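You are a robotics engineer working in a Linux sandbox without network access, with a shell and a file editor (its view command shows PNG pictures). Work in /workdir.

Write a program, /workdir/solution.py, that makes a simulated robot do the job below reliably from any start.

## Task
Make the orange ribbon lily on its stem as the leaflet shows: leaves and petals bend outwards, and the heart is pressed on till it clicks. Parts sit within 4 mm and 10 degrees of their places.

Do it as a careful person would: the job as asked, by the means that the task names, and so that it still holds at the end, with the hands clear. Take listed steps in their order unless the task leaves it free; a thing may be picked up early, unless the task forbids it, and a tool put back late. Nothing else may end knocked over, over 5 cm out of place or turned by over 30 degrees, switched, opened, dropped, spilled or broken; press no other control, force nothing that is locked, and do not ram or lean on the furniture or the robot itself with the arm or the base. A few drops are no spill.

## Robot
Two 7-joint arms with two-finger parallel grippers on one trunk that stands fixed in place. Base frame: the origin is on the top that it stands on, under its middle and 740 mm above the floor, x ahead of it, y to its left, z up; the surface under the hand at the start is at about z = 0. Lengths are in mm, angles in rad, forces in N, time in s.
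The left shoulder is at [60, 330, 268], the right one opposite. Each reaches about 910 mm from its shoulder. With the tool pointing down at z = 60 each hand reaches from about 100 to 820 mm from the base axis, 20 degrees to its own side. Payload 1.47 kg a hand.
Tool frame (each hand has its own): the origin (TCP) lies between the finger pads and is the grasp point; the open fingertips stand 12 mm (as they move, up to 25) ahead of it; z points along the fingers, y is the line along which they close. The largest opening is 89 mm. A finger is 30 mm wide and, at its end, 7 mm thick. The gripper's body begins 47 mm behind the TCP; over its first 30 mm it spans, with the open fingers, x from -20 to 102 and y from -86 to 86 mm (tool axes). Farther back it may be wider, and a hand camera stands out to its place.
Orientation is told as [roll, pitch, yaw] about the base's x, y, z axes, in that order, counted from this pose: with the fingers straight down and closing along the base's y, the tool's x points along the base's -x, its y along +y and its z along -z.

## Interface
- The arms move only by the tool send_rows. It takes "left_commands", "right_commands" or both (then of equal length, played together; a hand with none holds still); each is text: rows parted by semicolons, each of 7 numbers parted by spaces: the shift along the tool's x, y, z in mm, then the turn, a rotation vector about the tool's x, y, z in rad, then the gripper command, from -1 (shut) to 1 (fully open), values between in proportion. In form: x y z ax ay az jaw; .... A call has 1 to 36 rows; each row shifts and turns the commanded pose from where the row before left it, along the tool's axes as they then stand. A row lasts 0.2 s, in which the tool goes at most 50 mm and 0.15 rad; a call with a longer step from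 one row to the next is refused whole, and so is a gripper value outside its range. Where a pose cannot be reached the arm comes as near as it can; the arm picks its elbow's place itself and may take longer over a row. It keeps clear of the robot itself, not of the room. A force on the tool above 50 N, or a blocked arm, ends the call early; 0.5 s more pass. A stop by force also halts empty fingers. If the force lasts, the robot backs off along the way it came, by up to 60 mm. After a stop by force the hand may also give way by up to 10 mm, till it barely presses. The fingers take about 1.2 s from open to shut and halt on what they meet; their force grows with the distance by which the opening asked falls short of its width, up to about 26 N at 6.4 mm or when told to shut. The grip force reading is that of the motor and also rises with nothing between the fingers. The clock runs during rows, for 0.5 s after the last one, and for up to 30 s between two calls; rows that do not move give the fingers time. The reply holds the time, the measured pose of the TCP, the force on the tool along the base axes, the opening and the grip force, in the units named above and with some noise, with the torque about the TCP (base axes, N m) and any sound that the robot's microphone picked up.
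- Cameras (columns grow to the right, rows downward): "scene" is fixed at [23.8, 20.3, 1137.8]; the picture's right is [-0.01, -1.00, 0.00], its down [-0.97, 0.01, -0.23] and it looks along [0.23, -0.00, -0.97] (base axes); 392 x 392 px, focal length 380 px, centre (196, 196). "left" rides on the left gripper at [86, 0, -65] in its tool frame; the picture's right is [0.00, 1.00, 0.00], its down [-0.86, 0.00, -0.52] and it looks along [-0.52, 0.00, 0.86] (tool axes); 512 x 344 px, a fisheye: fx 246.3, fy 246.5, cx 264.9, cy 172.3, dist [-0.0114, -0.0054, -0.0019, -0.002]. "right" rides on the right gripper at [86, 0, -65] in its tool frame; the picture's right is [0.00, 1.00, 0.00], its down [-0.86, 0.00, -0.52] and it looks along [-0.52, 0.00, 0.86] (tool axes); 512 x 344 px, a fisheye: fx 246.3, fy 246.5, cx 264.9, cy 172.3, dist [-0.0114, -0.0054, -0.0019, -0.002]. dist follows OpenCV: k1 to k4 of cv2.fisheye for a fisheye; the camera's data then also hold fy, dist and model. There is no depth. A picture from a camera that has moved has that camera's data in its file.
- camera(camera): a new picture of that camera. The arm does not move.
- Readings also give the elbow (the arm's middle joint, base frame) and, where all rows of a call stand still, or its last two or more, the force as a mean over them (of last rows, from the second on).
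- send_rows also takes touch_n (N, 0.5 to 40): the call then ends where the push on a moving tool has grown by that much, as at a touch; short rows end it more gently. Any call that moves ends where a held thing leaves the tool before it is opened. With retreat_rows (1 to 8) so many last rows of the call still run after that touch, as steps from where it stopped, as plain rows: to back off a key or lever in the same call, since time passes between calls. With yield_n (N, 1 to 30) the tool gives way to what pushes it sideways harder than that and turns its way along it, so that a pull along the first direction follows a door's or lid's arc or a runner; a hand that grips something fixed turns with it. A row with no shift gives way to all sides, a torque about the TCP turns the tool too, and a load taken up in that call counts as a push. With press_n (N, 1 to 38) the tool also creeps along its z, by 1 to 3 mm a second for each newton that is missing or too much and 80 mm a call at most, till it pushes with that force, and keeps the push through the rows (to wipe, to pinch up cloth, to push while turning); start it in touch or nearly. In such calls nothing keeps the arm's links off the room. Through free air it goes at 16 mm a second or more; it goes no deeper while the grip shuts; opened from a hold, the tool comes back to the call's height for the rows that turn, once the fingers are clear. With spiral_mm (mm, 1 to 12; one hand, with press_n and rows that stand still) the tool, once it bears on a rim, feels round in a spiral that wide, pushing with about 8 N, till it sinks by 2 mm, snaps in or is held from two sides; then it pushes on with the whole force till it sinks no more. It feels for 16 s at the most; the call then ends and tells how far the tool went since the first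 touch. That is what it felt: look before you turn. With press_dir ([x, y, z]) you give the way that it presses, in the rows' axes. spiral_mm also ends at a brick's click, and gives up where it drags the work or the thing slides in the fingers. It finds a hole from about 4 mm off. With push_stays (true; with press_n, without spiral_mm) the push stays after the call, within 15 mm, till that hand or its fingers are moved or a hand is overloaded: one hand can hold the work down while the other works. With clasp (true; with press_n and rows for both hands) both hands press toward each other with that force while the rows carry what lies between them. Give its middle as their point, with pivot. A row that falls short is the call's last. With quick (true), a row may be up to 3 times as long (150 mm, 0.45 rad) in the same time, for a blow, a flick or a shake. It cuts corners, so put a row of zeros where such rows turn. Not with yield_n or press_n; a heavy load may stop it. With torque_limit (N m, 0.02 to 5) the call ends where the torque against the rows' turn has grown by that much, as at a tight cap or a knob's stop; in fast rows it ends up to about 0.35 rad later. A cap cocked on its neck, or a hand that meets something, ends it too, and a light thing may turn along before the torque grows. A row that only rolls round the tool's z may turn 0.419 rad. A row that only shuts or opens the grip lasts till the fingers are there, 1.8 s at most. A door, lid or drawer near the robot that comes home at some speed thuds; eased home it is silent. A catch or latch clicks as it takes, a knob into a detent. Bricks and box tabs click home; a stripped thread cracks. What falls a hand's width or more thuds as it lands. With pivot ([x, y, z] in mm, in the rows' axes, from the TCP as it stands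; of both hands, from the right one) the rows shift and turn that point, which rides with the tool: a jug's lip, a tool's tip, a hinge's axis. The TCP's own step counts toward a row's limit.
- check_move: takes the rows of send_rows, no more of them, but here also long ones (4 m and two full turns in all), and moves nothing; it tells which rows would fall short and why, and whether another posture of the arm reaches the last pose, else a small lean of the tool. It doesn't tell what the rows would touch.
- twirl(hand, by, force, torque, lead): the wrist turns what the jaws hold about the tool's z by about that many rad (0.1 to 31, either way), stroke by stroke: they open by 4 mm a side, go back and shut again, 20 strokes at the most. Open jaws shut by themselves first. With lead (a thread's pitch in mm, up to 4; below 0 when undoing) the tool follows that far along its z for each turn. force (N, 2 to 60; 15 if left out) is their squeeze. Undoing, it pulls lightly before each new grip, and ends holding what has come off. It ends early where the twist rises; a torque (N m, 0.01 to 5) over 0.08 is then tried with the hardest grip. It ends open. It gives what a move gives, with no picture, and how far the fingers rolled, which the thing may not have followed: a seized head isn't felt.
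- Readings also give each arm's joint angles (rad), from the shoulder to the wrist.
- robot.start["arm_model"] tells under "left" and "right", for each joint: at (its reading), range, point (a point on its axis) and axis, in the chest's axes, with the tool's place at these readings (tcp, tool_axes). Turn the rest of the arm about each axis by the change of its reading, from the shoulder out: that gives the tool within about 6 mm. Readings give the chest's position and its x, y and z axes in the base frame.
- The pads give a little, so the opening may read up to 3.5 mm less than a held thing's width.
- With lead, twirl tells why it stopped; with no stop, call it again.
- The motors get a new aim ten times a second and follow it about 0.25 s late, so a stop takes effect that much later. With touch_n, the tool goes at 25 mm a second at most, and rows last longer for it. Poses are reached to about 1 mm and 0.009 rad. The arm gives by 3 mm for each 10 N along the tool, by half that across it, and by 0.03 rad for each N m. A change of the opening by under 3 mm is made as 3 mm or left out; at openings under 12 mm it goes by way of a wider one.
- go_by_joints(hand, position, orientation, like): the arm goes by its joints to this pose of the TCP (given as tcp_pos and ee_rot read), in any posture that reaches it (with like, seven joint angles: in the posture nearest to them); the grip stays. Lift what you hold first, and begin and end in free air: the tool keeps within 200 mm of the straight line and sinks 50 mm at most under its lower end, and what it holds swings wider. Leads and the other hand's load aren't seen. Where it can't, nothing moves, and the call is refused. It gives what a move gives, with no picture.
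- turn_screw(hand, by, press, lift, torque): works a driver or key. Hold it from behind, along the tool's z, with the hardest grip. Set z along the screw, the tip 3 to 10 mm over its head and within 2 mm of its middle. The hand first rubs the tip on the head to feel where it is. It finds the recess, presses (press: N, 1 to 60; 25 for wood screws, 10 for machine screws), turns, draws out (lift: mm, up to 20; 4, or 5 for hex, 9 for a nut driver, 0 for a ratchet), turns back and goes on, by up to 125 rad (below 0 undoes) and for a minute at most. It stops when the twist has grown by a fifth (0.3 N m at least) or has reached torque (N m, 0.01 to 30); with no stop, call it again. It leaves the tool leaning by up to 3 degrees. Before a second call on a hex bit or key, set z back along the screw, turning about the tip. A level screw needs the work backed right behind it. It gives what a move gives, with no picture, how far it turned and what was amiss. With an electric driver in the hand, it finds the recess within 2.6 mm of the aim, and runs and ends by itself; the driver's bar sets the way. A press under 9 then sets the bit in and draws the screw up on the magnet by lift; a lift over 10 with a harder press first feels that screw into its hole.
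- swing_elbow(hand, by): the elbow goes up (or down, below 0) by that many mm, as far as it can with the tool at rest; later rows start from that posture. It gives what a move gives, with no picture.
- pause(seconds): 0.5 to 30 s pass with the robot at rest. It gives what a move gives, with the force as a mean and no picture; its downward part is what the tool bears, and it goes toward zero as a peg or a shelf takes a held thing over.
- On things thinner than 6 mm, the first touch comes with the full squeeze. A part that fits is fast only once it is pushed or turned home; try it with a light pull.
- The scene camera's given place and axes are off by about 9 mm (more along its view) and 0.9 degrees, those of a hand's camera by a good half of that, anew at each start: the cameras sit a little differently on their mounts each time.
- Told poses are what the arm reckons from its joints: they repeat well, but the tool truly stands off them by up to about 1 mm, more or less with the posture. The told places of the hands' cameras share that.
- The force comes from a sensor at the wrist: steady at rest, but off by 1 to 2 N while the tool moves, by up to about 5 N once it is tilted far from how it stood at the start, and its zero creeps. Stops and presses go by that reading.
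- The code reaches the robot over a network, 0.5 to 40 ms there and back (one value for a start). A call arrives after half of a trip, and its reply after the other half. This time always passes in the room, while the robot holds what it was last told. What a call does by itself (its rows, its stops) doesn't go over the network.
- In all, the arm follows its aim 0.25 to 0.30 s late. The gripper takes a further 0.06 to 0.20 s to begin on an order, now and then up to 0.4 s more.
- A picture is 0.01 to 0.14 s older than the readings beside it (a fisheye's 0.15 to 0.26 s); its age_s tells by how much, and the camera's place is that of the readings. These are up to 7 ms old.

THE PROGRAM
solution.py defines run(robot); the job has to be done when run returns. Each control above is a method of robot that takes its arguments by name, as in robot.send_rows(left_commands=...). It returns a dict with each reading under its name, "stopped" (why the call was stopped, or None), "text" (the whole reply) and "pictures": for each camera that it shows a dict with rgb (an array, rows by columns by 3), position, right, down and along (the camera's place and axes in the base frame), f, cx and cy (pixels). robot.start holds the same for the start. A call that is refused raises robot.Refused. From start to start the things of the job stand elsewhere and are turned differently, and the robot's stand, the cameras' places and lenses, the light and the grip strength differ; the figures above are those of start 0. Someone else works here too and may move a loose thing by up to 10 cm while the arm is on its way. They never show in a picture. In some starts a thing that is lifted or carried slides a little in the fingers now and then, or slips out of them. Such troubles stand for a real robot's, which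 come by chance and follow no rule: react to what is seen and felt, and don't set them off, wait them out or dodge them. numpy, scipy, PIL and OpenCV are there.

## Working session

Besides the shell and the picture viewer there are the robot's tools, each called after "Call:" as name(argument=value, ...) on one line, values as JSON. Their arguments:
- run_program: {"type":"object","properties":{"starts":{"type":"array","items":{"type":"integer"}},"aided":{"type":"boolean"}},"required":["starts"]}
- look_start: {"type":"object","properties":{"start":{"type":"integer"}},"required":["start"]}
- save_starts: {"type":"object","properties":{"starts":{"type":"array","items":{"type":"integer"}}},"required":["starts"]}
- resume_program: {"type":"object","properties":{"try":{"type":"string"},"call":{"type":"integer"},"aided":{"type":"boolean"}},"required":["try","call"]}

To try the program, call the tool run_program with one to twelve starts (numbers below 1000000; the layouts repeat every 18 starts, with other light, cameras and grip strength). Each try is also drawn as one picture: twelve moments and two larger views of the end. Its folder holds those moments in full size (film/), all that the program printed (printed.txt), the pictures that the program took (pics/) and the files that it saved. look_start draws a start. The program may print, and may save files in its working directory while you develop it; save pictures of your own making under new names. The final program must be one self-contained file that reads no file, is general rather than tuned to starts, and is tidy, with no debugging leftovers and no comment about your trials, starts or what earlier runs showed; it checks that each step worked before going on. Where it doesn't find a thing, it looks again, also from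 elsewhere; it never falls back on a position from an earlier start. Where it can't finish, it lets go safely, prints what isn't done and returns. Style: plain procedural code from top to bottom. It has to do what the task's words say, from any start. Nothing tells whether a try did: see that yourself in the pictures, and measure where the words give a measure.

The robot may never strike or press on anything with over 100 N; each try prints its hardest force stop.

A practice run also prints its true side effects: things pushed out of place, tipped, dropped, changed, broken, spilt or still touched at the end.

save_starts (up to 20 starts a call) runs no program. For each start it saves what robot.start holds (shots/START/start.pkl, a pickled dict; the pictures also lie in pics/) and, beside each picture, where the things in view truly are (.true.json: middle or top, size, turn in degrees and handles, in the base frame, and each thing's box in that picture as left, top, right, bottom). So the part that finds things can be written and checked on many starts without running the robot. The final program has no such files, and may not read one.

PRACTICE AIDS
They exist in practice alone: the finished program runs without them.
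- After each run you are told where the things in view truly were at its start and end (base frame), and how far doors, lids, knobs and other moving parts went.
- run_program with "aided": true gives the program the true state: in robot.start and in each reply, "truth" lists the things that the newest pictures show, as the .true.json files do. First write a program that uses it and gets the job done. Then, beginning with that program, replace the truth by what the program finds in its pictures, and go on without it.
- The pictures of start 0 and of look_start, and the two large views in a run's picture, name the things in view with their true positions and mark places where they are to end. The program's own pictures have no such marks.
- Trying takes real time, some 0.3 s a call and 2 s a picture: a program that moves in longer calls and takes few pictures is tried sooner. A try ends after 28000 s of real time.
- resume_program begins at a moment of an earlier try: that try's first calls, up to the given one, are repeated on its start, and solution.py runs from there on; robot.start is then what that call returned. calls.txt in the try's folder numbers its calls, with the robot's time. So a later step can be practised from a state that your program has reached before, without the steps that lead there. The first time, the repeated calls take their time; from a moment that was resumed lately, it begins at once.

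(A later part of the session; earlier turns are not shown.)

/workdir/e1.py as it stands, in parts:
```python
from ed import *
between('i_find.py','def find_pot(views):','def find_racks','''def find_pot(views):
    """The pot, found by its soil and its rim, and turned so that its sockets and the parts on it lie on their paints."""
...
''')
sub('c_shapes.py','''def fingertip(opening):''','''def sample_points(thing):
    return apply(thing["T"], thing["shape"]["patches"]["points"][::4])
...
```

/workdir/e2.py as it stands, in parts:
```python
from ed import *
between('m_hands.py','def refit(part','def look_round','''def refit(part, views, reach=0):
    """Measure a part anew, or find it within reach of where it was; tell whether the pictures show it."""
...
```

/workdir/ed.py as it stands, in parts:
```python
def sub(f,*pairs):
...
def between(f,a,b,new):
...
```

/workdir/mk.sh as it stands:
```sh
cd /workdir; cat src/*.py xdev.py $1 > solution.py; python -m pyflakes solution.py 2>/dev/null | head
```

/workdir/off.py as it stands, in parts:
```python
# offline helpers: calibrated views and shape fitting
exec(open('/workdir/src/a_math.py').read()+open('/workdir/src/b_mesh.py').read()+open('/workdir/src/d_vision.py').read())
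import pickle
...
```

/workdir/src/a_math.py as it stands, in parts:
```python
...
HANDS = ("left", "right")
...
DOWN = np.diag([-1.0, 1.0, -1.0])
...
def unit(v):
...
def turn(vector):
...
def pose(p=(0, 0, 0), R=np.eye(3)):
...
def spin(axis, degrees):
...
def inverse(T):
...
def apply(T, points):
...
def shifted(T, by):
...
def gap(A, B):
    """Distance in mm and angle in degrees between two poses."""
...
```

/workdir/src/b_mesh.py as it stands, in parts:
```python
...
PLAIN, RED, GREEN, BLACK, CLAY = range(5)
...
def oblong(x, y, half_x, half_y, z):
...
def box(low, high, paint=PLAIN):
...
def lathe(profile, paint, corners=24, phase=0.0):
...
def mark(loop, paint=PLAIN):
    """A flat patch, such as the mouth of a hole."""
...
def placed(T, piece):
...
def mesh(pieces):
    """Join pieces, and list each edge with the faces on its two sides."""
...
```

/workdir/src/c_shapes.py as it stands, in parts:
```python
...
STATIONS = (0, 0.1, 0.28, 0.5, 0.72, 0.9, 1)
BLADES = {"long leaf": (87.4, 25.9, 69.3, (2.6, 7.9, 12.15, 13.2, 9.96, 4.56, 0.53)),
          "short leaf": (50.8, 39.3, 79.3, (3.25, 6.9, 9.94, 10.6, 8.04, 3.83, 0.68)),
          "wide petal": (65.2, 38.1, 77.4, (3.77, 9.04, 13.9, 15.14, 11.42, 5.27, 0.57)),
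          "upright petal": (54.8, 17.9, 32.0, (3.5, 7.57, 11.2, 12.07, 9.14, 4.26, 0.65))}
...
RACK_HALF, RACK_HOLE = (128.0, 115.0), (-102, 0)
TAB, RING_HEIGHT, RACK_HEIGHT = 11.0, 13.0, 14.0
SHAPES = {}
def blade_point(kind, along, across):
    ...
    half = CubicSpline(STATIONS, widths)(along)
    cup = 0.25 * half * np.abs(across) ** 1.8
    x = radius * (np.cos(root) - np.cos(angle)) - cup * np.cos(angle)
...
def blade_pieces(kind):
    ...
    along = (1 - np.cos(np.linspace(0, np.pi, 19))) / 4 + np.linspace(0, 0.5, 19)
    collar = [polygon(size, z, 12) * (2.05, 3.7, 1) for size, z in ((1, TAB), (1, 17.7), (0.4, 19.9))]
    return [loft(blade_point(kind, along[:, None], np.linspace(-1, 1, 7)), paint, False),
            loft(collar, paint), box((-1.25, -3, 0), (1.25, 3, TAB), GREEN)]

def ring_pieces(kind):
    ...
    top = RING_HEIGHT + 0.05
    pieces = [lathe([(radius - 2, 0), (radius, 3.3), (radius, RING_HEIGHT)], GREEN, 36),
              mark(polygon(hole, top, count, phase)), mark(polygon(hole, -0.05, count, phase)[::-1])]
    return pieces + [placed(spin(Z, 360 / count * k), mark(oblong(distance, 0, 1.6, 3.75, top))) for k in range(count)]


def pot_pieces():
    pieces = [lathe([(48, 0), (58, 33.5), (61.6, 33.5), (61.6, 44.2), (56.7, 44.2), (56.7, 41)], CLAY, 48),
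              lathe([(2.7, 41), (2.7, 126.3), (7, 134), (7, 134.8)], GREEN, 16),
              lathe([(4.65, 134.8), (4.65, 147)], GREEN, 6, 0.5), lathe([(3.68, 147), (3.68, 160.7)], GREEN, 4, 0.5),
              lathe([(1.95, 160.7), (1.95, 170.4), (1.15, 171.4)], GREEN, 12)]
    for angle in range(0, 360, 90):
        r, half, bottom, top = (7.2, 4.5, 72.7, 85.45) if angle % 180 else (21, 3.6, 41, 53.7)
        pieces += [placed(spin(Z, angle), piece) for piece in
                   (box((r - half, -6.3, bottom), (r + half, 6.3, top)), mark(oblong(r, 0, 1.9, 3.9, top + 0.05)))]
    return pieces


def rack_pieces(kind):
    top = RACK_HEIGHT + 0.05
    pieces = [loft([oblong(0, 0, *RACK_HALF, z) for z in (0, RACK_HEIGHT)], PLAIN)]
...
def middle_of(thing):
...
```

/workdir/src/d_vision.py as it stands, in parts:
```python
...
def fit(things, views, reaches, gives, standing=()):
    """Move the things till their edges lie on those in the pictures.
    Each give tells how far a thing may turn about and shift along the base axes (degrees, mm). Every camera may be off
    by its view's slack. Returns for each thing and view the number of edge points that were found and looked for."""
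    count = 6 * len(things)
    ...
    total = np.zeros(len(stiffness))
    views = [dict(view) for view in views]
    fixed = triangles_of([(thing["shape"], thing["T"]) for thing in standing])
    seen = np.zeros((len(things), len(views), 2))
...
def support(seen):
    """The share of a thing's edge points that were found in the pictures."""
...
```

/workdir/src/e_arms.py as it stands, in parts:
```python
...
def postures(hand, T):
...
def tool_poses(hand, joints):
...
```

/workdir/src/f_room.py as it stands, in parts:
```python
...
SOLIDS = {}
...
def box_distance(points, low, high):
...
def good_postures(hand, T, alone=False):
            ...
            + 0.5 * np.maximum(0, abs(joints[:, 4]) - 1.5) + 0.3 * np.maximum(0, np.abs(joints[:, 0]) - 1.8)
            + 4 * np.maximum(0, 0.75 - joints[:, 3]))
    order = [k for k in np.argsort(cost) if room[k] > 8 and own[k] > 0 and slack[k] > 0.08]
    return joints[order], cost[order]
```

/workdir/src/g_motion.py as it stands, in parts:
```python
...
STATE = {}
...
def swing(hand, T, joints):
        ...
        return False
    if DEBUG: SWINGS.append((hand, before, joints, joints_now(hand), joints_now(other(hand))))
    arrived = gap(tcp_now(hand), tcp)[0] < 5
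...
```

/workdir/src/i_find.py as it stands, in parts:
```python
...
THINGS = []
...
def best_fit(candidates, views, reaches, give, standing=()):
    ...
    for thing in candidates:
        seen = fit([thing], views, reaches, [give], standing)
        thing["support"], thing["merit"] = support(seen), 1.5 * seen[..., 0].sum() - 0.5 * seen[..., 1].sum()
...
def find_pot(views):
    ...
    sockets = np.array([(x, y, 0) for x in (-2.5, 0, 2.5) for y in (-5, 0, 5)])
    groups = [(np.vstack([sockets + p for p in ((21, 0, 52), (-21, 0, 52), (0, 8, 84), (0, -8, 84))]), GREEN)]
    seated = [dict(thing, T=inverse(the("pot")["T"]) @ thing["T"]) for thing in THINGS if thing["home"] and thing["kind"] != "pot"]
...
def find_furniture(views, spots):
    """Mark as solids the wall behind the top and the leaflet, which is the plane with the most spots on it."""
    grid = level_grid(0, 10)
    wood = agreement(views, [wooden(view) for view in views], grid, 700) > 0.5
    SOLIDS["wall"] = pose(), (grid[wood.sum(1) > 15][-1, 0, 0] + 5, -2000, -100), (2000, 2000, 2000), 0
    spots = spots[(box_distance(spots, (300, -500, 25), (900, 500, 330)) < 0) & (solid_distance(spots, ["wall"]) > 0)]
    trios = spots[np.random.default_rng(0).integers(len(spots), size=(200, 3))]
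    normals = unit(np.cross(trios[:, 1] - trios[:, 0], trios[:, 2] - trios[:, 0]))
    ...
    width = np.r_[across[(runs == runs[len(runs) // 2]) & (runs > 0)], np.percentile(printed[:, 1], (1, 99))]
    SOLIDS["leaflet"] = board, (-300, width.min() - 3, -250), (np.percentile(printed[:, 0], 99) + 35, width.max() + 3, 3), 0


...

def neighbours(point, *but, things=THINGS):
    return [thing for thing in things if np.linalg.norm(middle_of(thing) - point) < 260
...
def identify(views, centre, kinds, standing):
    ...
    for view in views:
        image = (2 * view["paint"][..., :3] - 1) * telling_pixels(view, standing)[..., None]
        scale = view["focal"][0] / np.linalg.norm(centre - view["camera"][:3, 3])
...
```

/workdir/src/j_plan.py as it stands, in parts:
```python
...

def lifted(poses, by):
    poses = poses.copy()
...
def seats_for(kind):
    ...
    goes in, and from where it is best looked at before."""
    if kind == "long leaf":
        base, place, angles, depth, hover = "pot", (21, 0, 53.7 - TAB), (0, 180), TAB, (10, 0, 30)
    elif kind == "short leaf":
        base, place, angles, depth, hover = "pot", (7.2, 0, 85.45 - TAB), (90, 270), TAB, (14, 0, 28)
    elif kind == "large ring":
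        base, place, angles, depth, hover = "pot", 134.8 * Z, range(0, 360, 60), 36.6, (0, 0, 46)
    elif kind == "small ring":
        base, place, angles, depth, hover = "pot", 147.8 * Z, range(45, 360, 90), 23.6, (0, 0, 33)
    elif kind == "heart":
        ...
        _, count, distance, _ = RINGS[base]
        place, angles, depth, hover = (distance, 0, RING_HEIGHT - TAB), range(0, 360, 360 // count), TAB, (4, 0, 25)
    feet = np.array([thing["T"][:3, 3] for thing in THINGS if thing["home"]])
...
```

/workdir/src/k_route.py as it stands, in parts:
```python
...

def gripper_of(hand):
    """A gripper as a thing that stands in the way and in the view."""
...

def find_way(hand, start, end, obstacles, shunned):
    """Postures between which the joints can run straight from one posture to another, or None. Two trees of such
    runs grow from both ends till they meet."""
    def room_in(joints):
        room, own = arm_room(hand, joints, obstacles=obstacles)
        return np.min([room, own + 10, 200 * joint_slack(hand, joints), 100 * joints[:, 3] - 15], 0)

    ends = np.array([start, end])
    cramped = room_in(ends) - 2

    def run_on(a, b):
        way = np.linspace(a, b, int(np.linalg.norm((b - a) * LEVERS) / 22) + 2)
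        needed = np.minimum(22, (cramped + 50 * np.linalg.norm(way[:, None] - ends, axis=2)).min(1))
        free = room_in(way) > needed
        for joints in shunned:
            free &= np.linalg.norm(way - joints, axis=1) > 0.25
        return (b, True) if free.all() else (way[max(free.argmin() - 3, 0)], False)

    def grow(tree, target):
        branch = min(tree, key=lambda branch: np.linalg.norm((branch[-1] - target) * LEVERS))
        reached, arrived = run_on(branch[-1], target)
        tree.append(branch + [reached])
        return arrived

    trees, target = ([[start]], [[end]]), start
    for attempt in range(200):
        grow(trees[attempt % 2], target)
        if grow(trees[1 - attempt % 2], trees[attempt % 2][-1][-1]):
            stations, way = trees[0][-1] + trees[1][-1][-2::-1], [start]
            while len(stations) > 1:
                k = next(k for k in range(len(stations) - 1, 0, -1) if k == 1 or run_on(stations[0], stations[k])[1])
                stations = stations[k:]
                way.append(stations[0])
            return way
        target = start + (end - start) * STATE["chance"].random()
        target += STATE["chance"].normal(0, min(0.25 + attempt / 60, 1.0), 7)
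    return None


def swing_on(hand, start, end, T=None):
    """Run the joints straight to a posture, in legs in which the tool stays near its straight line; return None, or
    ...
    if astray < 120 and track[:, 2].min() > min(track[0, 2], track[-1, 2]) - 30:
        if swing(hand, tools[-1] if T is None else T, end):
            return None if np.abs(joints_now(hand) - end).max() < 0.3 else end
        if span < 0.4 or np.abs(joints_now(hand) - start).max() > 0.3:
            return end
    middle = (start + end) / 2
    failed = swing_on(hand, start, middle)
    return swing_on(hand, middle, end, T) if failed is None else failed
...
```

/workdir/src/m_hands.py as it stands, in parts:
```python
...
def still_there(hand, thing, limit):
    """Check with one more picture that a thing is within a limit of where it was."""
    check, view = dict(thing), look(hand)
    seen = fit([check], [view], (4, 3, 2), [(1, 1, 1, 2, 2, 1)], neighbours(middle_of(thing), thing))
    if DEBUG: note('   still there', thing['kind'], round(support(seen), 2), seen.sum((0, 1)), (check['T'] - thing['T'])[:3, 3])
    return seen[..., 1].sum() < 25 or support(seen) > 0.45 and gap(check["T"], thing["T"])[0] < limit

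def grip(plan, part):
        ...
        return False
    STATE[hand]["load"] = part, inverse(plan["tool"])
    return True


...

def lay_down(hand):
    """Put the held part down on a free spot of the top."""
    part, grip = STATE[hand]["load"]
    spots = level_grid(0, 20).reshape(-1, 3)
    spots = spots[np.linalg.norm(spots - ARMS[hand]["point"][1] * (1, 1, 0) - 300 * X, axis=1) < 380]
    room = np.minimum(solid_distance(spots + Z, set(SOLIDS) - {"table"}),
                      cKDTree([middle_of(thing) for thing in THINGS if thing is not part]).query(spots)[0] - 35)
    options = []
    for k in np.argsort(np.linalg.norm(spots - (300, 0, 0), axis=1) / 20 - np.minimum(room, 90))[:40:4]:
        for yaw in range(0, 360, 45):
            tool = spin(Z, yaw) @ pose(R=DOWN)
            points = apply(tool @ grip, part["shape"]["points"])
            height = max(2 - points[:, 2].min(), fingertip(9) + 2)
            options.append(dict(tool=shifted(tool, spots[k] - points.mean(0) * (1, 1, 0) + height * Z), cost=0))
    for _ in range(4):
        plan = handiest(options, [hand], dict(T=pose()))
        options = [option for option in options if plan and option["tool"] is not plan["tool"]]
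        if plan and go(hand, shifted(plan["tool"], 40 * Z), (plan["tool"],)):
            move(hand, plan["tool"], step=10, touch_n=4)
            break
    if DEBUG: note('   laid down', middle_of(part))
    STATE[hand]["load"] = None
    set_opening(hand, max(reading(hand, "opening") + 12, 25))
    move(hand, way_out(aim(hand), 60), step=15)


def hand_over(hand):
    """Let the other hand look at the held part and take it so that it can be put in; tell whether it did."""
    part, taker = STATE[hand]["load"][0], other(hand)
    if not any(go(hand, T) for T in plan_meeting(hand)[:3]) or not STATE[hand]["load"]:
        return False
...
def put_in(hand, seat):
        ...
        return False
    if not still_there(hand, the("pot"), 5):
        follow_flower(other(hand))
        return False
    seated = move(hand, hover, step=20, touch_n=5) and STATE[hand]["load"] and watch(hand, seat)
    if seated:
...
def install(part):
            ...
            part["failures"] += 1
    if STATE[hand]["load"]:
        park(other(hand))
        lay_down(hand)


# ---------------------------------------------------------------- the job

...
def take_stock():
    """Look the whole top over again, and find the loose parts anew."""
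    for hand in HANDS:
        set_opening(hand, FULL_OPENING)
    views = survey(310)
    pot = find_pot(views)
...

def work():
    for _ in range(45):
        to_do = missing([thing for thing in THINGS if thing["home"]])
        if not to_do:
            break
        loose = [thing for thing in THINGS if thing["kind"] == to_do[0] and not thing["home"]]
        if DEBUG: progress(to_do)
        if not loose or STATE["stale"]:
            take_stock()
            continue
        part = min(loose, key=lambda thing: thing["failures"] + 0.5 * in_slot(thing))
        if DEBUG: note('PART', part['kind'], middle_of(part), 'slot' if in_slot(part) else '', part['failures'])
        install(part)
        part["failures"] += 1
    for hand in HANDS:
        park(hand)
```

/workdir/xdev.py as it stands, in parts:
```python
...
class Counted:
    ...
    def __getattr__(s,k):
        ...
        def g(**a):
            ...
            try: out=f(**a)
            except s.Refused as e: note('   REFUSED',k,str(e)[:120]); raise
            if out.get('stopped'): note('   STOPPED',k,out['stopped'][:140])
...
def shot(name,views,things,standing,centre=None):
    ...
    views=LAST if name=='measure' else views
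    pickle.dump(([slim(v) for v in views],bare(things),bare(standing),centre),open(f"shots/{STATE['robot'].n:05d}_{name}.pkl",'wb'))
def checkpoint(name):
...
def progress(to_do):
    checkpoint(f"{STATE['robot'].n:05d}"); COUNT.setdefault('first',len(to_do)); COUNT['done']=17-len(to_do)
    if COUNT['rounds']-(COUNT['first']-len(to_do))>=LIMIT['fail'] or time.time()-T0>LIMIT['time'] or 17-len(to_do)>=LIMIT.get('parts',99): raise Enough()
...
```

```bash
cd /workdir; cat > e3.py <<'EOF'
from ed import *
between('c_shapes.py','BLADES = {','BUD =','''BLADES = {"long leaf": (87.0, 23.9, 68.2, (4.0, 8.05, 12.13, 13.1, 9.8, 4.45, 0.45)),
          "short leaf": (50.6, 39.7, 77.9, (3.7, 6.8, 9.9, 10.6, 8.03, 3.8, 0.68)),
          "wide petal": (64.8, 38.7, 76.6, (3.8, 8.9, 13.85, 15.12, 11.4, 5.28, 0.6)),
          "upright petal": (54.9, 17.3, 31.8, (3.6, 7.65, 11.25, 12.1, 9.1, 4.25, 0.6))}
# Radius, number of slots, their distance from the axis, and the radius of the hole's corners.
RINGS = {"large ring": (23.0, 6, 17.95, 5.4), "small ring": (14.5, 4, 10.15, 4.7)}
''')
sub('c_shapes.py','cup = 0.25 * half','cup = 0.26 * half','(2.05, 3.7, 1)','(2.0, 3.7, 1)','box((-1.25, -3, 0), (1.25, 3, TAB)','box((-1.2, -3, 0), (1.2, 3, TAB)',
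'[(radius - 2, 0), (radius, 3.3),','[(radius - 2.3, 0), (radius, 3.1),','oblong(distance, 0, 1.6, 3.75, top)','oblong(distance, 0, 1.95, 3.8, top)',
'TAB, RING_HEIGHT, RACK_HEIGHT = 11.0, 13.0, 14.0','''TAB, SLOT_DEPTH, RING_HEIGHT, RACK_HEIGHT = 11.0, 10.0, 13.0, 14.0
# The leaves' sockets by their turns about the stem: distance from it, bottom and top.
SOCKETS = {0: (20, 40.4, 53.4), 90: (7.1, 72.7, 85.5)}
SHOULDER, PIN_FOOT, PIN_TOP = 135.5, 160.6, 171.0''')
between('c_shapes.py','def pot_pieces','def rack_pieces','''def pot_pieces():
    pieces = [lathe([(53, 0), (62, 34.5), (62, 44.3), (56.8, 44.3), (56.8, 40.4)], CLAY, 48),
              lathe([(2.9, 40.4), (2.9, 127.3), (7, 133.9), (7, SHOULDER)], GREEN, 16),
              lathe([(4.65, SHOULDER), (4.65, 147.3)], GREEN, 6, 0.5),
              lathe([(3.75, 147.3), (3.75, PIN_FOOT)], GREEN, 4, 0.5),
              lathe([(2, PIN_FOOT), (2, PIN_TOP - 1), (1.2, PIN_TOP)], PLAIN, 12)]
    for angle in range(0, 360, 90):
        r, bottom, top = SOCKETS[angle % 180]
        pieces += [placed(spin(Z, angle), piece) for piece in
                   (box((r - 4.5, -6.15, bottom), (r + 4.5, 6.15, top)), mark(oblong(r, 0, 1.95, 3.75, top + 0.05)))]
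    return pieces


''')
sub('j_plan.py','''    if kind == "long leaf":
        base, place, angles, depth, hover = "pot", (21, 0, 53.7 - TAB), (0, 180), TAB, (10, 0, 30)
    elif kind == "short leaf":
        base, place, angles, depth, hover = "pot", (7.2, 0, 85.45 - TAB), (90, 270), TAB, (14, 0, 28)
''','''    if "leaf" in kind:
        angle, hover = (0, (10, 0, 29)) if kind == "long leaf" else (90, (14, 0, 27))
        distance, _, top = SOCKETS[angle]
        base, place, angles, depth = "pot", (distance, 0, top - SLOT_DEPTH), (angle, angle + 180), SLOT_DEPTH
''','''"pot", 134.8 * Z, range(0, 360, 60), 36.6, (0, 0, 46)''','''"pot", SHOULDER * Z, range(0, 360, 60), PIN_TOP - SHOULDER, (0, 0, 45)''',
'''"pot", 147.8 * Z, range(45, 360, 90), 23.6, (0, 0, 33)''','''"pot", (SHOULDER + RING_HEIGHT) * Z, range(45, 360, 90), PIN_TOP - SHOULDER - RING_HEIGHT, (0, 0, 32)''',
'''RING_HEIGHT - TAB), range(0, 360, 360 // count), TAB, (4, 0, 25)''','''RING_HEIGHT - SLOT_DEPTH), range(0, 360, 360 // count), SLOT_DEPTH, (4, 0, 24)''')
sub('d_vision.py','''    views = [dict(view) for view in views]
''','','''    by its view's slack. Returns''','''    by its view's slack, and is moved too. Returns''')
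sub('i_find.py','seen = fit([thing], views, reaches, [give], standing)','seen = fit([thing], [dict(view) for view in views], reaches, [give], standing)',
'((21, 0, 52), (-21, 0, 52), (0, 8, 84), (0, -8, 84))','((20, 0, 52), (-20, 0, 52), (0, 8, 84), (0, -8, 84))',
'''(2 * view["paint"][..., :3] - 1)''','''(2 * view["paint"][..., :3] ** (1, 1, 2) - 1)''',
'''    grid = level_grid(0, 10)
    wood = agreement(views, [wooden(view) for view in views], grid, 700) > 0.5
    SOLIDS["wall"] = pose(), (grid[wood.sum(1) > 15][-1, 0, 0] + 5, -2000, -100), (2000, 2000, 2000), 0
    spots = spots[(box_distance(spots, (300, -500, 25), (900, 500, 330)) < 0) & (solid_distance(spots, ["wall"]) > 0)]
''','''    grid = level_grid(0, 10)
    wood = agreement(views, [wooden(view) for view in views], grid, 700) > 0.5
    back = grid[wood.sum(1) > 15][-1, 0, 0] + 5
    spots = spots[box_distance(spots, (300, -500, 25), (back, 500, 330)) < 0]
''','''    SOLIDS["leaflet"] = board, (-300, width.min() - 3, -250), (np.percentile(printed[:, 0], 99) + 35, width.max() + 3, 3), 0
''','''    top = np.percentile(printed[:, 0], 99) + 35
    SOLIDS["leaflet"] = board, (-300, width.min() - 3, -250), (top, width.max() + 3, 3), 0
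    SOLIDS["wall"] = pose(), (min(back, apply(board, top * X)[0] + 40), -2000, -100), (2000, 2000, 2000), 0
''','''Mark as solids the wall behind the top and the leaflet, which is the plane with the most spots on it.''','''Mark as solids the leaflet, which is the plane with the most spots on it, and the wall right behind it.''',
'''def neighbours(point''','''def whole_flower():
    """The pot and the parts on it as one thing."""
    pot = the("pot")["T"]
    pieces = [placed(inverse(pot) @ thing["T"], [thing["shape"][name] for name in ("V", "F", "paint")])
              for thing in THINGS if thing["home"]]
    return dict(kind="flower", shape=mesh(pieces), T=pot)


def neighbours(point''')
sub('m_hands.py','''    check, view = dict(thing), look(hand)
    seen = fit([check], [view], (4, 3, 2), [(1, 1, 1, 2, 2, 1)], neighbours(middle_of(thing), thing))
''','''    check, view = dict(thing), dict(look(hand), slack=0.01)
    standing = [near for near in neighbours(middle_of(thing), thing) if not near["home"] or thing["kind"] != "flower"]
    seen = fit([check], [view], (5, 4, 3, 2), [(1, 1, 1, 2, 2, 2)], standing)
''','''seen[..., 1].sum() < 25 or support(seen) > 0.45''','''seen[..., 1].sum() < 60 or support(seen) > 0.4''',
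'''    if not still_there(hand, the("pot"), 5):
        follow_flower(other(hand))
        return False
    seated''','''    if not still_there(hand, whole_flower(), 6):
        follow_flower(other(hand))
        return False
    seated''','''        if not still_there(hand, the("pot"), 5):''','''        if not still_there(hand, whole_flower(), 6):''',
'''    STATE[hand]["load"] = part, inverse(plan["tool"])
    return True
''','''    held = inverse(plan["tool"])
    if part["kind"] in BLADES and reading(hand, "opening") < 5:
        # The jaws have turned the flat foot square to themselves.
        foot, face = apply(held, TAB * Z), held[:3, 0] * np.sign(held[1, 0])
        held = pose(foot * (1, 0, 1), turn(unit(np.cross(face, Y)) * np.arccos(face[1]))) @ pose(-foot) @ held
    STATE[hand]["load"] = part, held
    return True
''')
between('m_hands.py','def lay_down','def hand_over','''def lay_down(hand):
    """Put the held part down on a free spot of the top, if there is a way to one."""
    part, grip = STATE[hand]["load"]
    spots = level_grid(0, 20).reshape(-1, 3)
    spots = spots[box_distance(spots * (1, side(hand), 1), (140, -100, -1), (560, 560, 1)) < 0]
    room = np.minimum(solid_distance(spots + Z, set(SOLIDS) - {"table"}),
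                      cKDTree([middle_of(thing) for thing in THINGS if thing is not part]).query(spots)[0] - 35)
    options = []
    for k in np.argsort(STATE["chance"].random(len(spots)) * 10 - np.minimum(room, 90))[:12]:
        for yaw, lean in itertools.product(range(0, 360, 45), (-30, 0, 30)):
            tool = spin(Z, yaw) @ spin(Y, lean) @ pose(R=DOWN)
            points = apply(tool @ grip, part["shape"]["points"])
            height = 2 - min(points[:, 2].min(), apply(tool, gripper_points(30))[:, 2].min())
            tool = shifted(tool, spots[k] - points.mean(0) * (1, 1, 0) + height * Z)
            options.append(dict(tool=tool, cost=(points[:, 2].mean() + height) / 5 - min(room[k], 90) / 20))
    cramps = cramp(clearance(column(options, "tool"), 40, in_the_way(hand)))
    options = sorted((dict(option, cost=option["cost"] + cost) for option, cost in zip(options, cramps)), key=cost_of)
    for _ in range(8):
        plan = handiest(options, [hand], dict(T=pose()))
        options = [option for option in options if plan and gap(option["tool"], plan["tool"])[0] > 40]
        if plan and go(hand, shifted(plan["tool"], 40 * Z), (plan["tool"],)):
            move(hand, plan["tool"], step=10, touch_n=4)
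            if DEBUG: note('   laid down', middle_of(part))
            STATE[hand]["load"] = None
            set_opening(hand, max(reading(hand, "opening") + 12, 25))
            move(hand, way_out(aim(hand), 60), step=15)
            return


''')
sub('j_plan.py','def lifted(poses, by):','''def cost_of(option):
    return option["cost"]


def lifted(poses, by):''')
import re
s=open('/workdir/src/j_plan.py').read(); s=re.sub(r'key=lambda (\w+): \1\["cost"\]','key=cost_of',s); open('/workdir/src/j_plan.py','w').write(s)
sub('f_room.py','''            + 4 * np.maximum(0, 0.75 - joints[:, 3]))''','''            + 4 * np.maximum(0, 0.75 - joints[:, 3]) + 5 * np.maximum(0, -0.85 - joints[:, 1]))''','own[k] > 0 and','own[k] > 15 and')
between('k_route.py','def find_way','def swing_on','''def find_way(hand, start, end, obstacles, shunned):
    """Postures between which the joints can run straight from one posture to another, or None. Two trees of such
    runs grow from both ends till they meet; the shortest of a few ways is taken."""
    def room_in(joints):
        room, own = arm_room(hand, joints, obstacles=obstacles)
        over_top = -box_distance(tool_poses(hand, joints)[:, :3, 3], (30, -680, -100), (900, 680, 620))
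        bends = 200 * joint_slack(hand, joints), 100 * joints[:, 3] - 40, 100 * joints[:, 1] + 120
        return np.min([room, own - 10, over_top, *bends], 0)

    ends = np.array([start, end])
    cramped = room_in(ends) - 2

    def run_on(a, b):
        way = np.linspace(a, b, int(length_of([a, b]) / 22) + 2)
        needed = np.minimum(22, (cramped + 50 * np.linalg.norm(way[:, None] - ends, axis=2)).min(1))
        free = room_in(way) > needed
        for joints in shunned:
            free &= np.linalg.norm(way - joints, axis=1) > 0.25
        return (b, True) if free.all() else (way[max(free.argmin() - 3, 0)], False)

    def grow(tree, target):
        branch = min(tree, key=lambda branch: length_of([branch[-1], target]))
        reached, arrived = run_on(branch[-1], target)
        tree.append(branch + [reached])
        return arrived

    def shortened(stations):
        for _ in range(4):
            stations = [joints for a, b in zip(stations, stations[1:]) for joints in (a, (a + b) / 2)] + stations[-1:]
            way = [stations[-1]]
            while len(stations) > 1:
                last = len(stations) - 2
                stations = stations[:1 + next(k for k in range(last + 1) if k == last or run_on(way[-1], stations[k])[1])]
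                way.append(stations[-1])
            stations = way
        return stations

    if run_on(start, end)[1]:
        return [start, end]
    ways, trees = [], ([[start]], [[end]])
    for attempt in range(300):
        spread = min(0.25 + len(trees[0]) / 60, 1.0)
        grow(trees[attempt % 2], start + (end - start) * STATE["chance"].random() + STATE["chance"].normal(0, spread, 7))
        if grow(trees[1 - attempt % 2], trees[attempt % 2][-1][-1]):
            ways.append(shortened(trees[0][-1] + trees[1][-1][-2::-1]))
            trees = [[start]], [[end]]
        if len(ways) > 2 or ways and attempt > 100:
            break
    return min(ways, key=length_of, default=None)


''')
sub('k_route.py','def gripper_of(hand):','''def length_of(postures):
    """About how far the arm sweeps along a row of postures."""
    return np.linalg.norm(np.diff(postures, axis=0) * LEVERS, axis=1).sum()


def gripper_of(hand):''',
'''        if swing(hand, tools[-1] if T is None else T, end):
            return None if np.abs(joints_now(hand) - end).max() < 0.3 else end
        if span''','''        if swing(hand, tools[-1] if T is None else T, end):
            return None if np.abs(joints_now(hand) - end).max() < 0.4 else end
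        if gap(aim(hand), tool_of(hand, tools[0]))[0] > 10:
            swing(hand, tools[0], start)
            return end
        if span''')
sub('g_motion.py','''    if DEBUG: SWINGS.append((hand, before''','''    if DEBUG: SWINGS.append((hand, before''')
EOF
python e3.py; grep -n "tool_poses\|tcp_of\|tool_of" src/*.py
```

```text
src/e_arms.py:76:def tool_poses(hand, joints):
src/g_motion.py:29:def tool_of(hand, tcp):
src/g_motion.py:34:def tcp_of(hand, tool):
src/g_motion.py:39:    return tool_of(hand, tcp_now(hand))
src/g_motion.py:43:    return tool_of(hand, STATE[hand]["aim"])
src/g_motion.py:54:        T = tcp_of(hand, T)
src/g_motion.py:106:    tcp = tcp_of(hand, T)
src/k_route.py:79:        over_top = -box_distance(tool_poses(hand, joints)[:, :3, 3], (30, -680, -100), (900, 680, 620))
src/k_route.py:128:    tools = tool_poses(hand, np.linspace(start, end, 9))
src/k_route.py:134:        if gap(aim(hand), tool_of(hand, tools[0]))[0] > 10:
```

```bash
cd /workdir; cat > e4.py <<'EOF'
from ed import *
sub('k_route.py','gap(aim(hand), tool_of(hand, tools[0]))[0] > 10','gap(aim(hand), tools[0])[0] > 15')
sub('m_hands.py','and reading(hand, "opening") < 5:','and 1.5 < reading(hand, "opening") < 5:',
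'''    if STATE[hand]["load"]:
        park(other(hand))
        lay_down(hand)


''','''

''')
between('m_hands.py','def work():',None,'''def work():
    for _ in range(60):
        to_do = missing([thing for thing in THINGS if thing["home"]])
        if DEBUG: progress(to_do)
        if not to_do:
            break
        loose = [thing for thing in THINGS if thing["kind"] == to_do[0] and not thing["home"]]
        holders = [hand for hand in HANDS if STATE[hand]["load"]]
        if holders:
            park(other(holders[0]))
            lay_down(holders[0])
        elif not loose or STATE["stale"]:
            take_stock()
        else:
            part = min(loose, key=lambda thing: thing["failures"] + 0.5 * in_slot(thing))
            if DEBUG: note('PART', part['kind'], middle_of(part), 'slot' if in_slot(part) else '', part['failures'])
            install(part)
            part["failures"] += 1
    for hand in HANDS:
        park(hand)
''')
sub('m_hands.py','''    for hand in HANDS:
        set_opening(hand, FULL_OPENING)
    views = survey(310)''','''    if DEBUG: note('STOCK')
    for hand in HANDS:
        set_opening(hand, FULL_OPENING)
    views = survey(310)''')
s=open('xdev.py').read()
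s=s.replace("""    checkpoint(f"{STATE['robot'].n:05d}"); COUNT""","""    to_do[:]=[k for k in to_do if k not in LIMIT.get('skip',())]
    checkpoint(f"{STATE['robot'].n:05d}"); COUNT""")
s=s.replace("except s.Refused as e: note(","except s.Refused as e: s.n-=1; note(")
s=s.replace("""f"shots/{STATE['robot'].n:05d}_{name}.pkl",'wb'))""","""next(f for k in range(99) for f in [f"shots/{STATE['robot'].n:05d}_{name}{k or ''}.pkl"] if not os.path.exists(f)),'wb'))""")
open('xdev.py','w').write(s)
EOF
python e4.py; export OMP_NUM_THREADS=1 OPENBLAS_NUM_THREADS=1; cat t4.py sim.py | head -70; python t7.py 13/1:130r 13/2:513r 13/1:795r 13/1:838r 13/0:375r 13/1:264r
```

```text
exec(open('sim.py').read())
for run,k in ((0,0),(1,1),(2,1),(3,0)):
    restore(Sim(),sorted(glob.glob(f'runs/012_start{run}/cp/*'))[k])
    look=lambda h: dict(camera=tool_now(h)@mount(h))
    for h in HANDS: t=time.time(); n=STATE['robot'].n; print(run,h,'park',park(h),round(time.time()-t,1),STATE['robot'].n-n)
    out=[]
    for p in THINGS[3::2]:
        h=HANDS[int(middle_of(p)[1]<0)]; park(other(h)); t=time.time(); n=STATE['robot'].n
        V=look_round(h,sample_points(p),175,(45,60,75),3); out.append((len(V),round(time.time()-t,1),STATE['robot'].n-n))
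    print(out)
# offline kinematic stand-in for the robot, to try routing
import sys,glob
src=''.join(open(f).read() for f in sorted(glob.glob('/workdir/src/*.py')))+open('/workdir/xdev.py').read()
exec(compile(src,'all','exec'))
def note(*a): print(f'{time.time()-T0:5.1f}',*a)
class Sim:
    class Refused(Exception): pass
    n=0
    def put(s,h,q):
        r=dict(STATE['reply']); T=tool_poses(h,q[None])[0]; r[h+'_joint angles']=q; r[h+'_tcp_pos']=T[:3,3]; r[h+'_ee_rot']=Rotation.from_matrix(T[:3,:3]@DOWN).as_euler('xyz'); r['stopped']=None; r[h+'_opening']=max(STATE[h]['opening'],5); s.n+=1; return r
    def go_by_joints(s,hand,position,like,orientation): return s.put(hand,np.array(like))
    def check_move(s,**k): return dict(text='every row')
    def send_rows(s,**k):
        h='left' if 'left_commands' in k else 'right'; T=STATE[h]['aim']; q=joints_now(h)
        for row in k[h+'_commands'].split(';'):
            v=np.array(row.split(),float); T=T@pose(v[:3],turn(v[3:6])); P=postures(h,T)
            if len(P) and v[:6].any(): q=P[np.linalg.norm(P-q,axis=1).argmin()]
        return s.put(h,q)
13/1:130r False 0.12 [0.3  0.29] 1.9
13/2:513r True 0.78 [ 2.46 39.02] 2.1
13/1:795r True 0.48 [0.85 1.47] 3.7
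13/1:838r True 0.43 [0.5 1.6] 3.8
13/0:375r True 0.55 [4.17 6.15] 2.5
13/1:264r True 0.74 [8.66 8.46] 2.0
```

```bash
cd /workdir; export OMP_NUM_THREADS=1 OPENBLAS_NUM_THREADS=1; sed -i 's/((0,0),(1,1),(2,1),(3,0))/((0,3),(2,5))/; s/012_start/013_start/' t4.py; timeout 400 python t4.py 2>&1 | cut -c1-220; cat > x8.py <<'EOF'
LIMIT.update(fail=5,time=3300)
if os.getcwd().endswith(('start4','start5','start8','start14')): LIMIT['skip']=('long leaf','short leaf','wide petal')
EOF
sh mk.sh x8.py
```

```text
0 left park True 1.3 5
0 right park True 0.0 0
[(3, 2.8, 11), (3, 5.4, 16), (3, 2.0, 10), (3, 2.7, 10), (3, 2.6, 10), (3, 1.8, 7), (3, 2.0, 9), (3, 2.6, 11), (3, 5.7, 18)]
2 left park True 0.0 0
2 right park True 1.0 6
[(3, 1.1, 7), (3, 1.4, 9), (3, 1.6, 8), (3, 1.4, 11), (3, 1.7, 9), (3, 1.3, 8), (3, 1.1, 7), (3, 2.5, 10), (3, 1.7, 8)]
```

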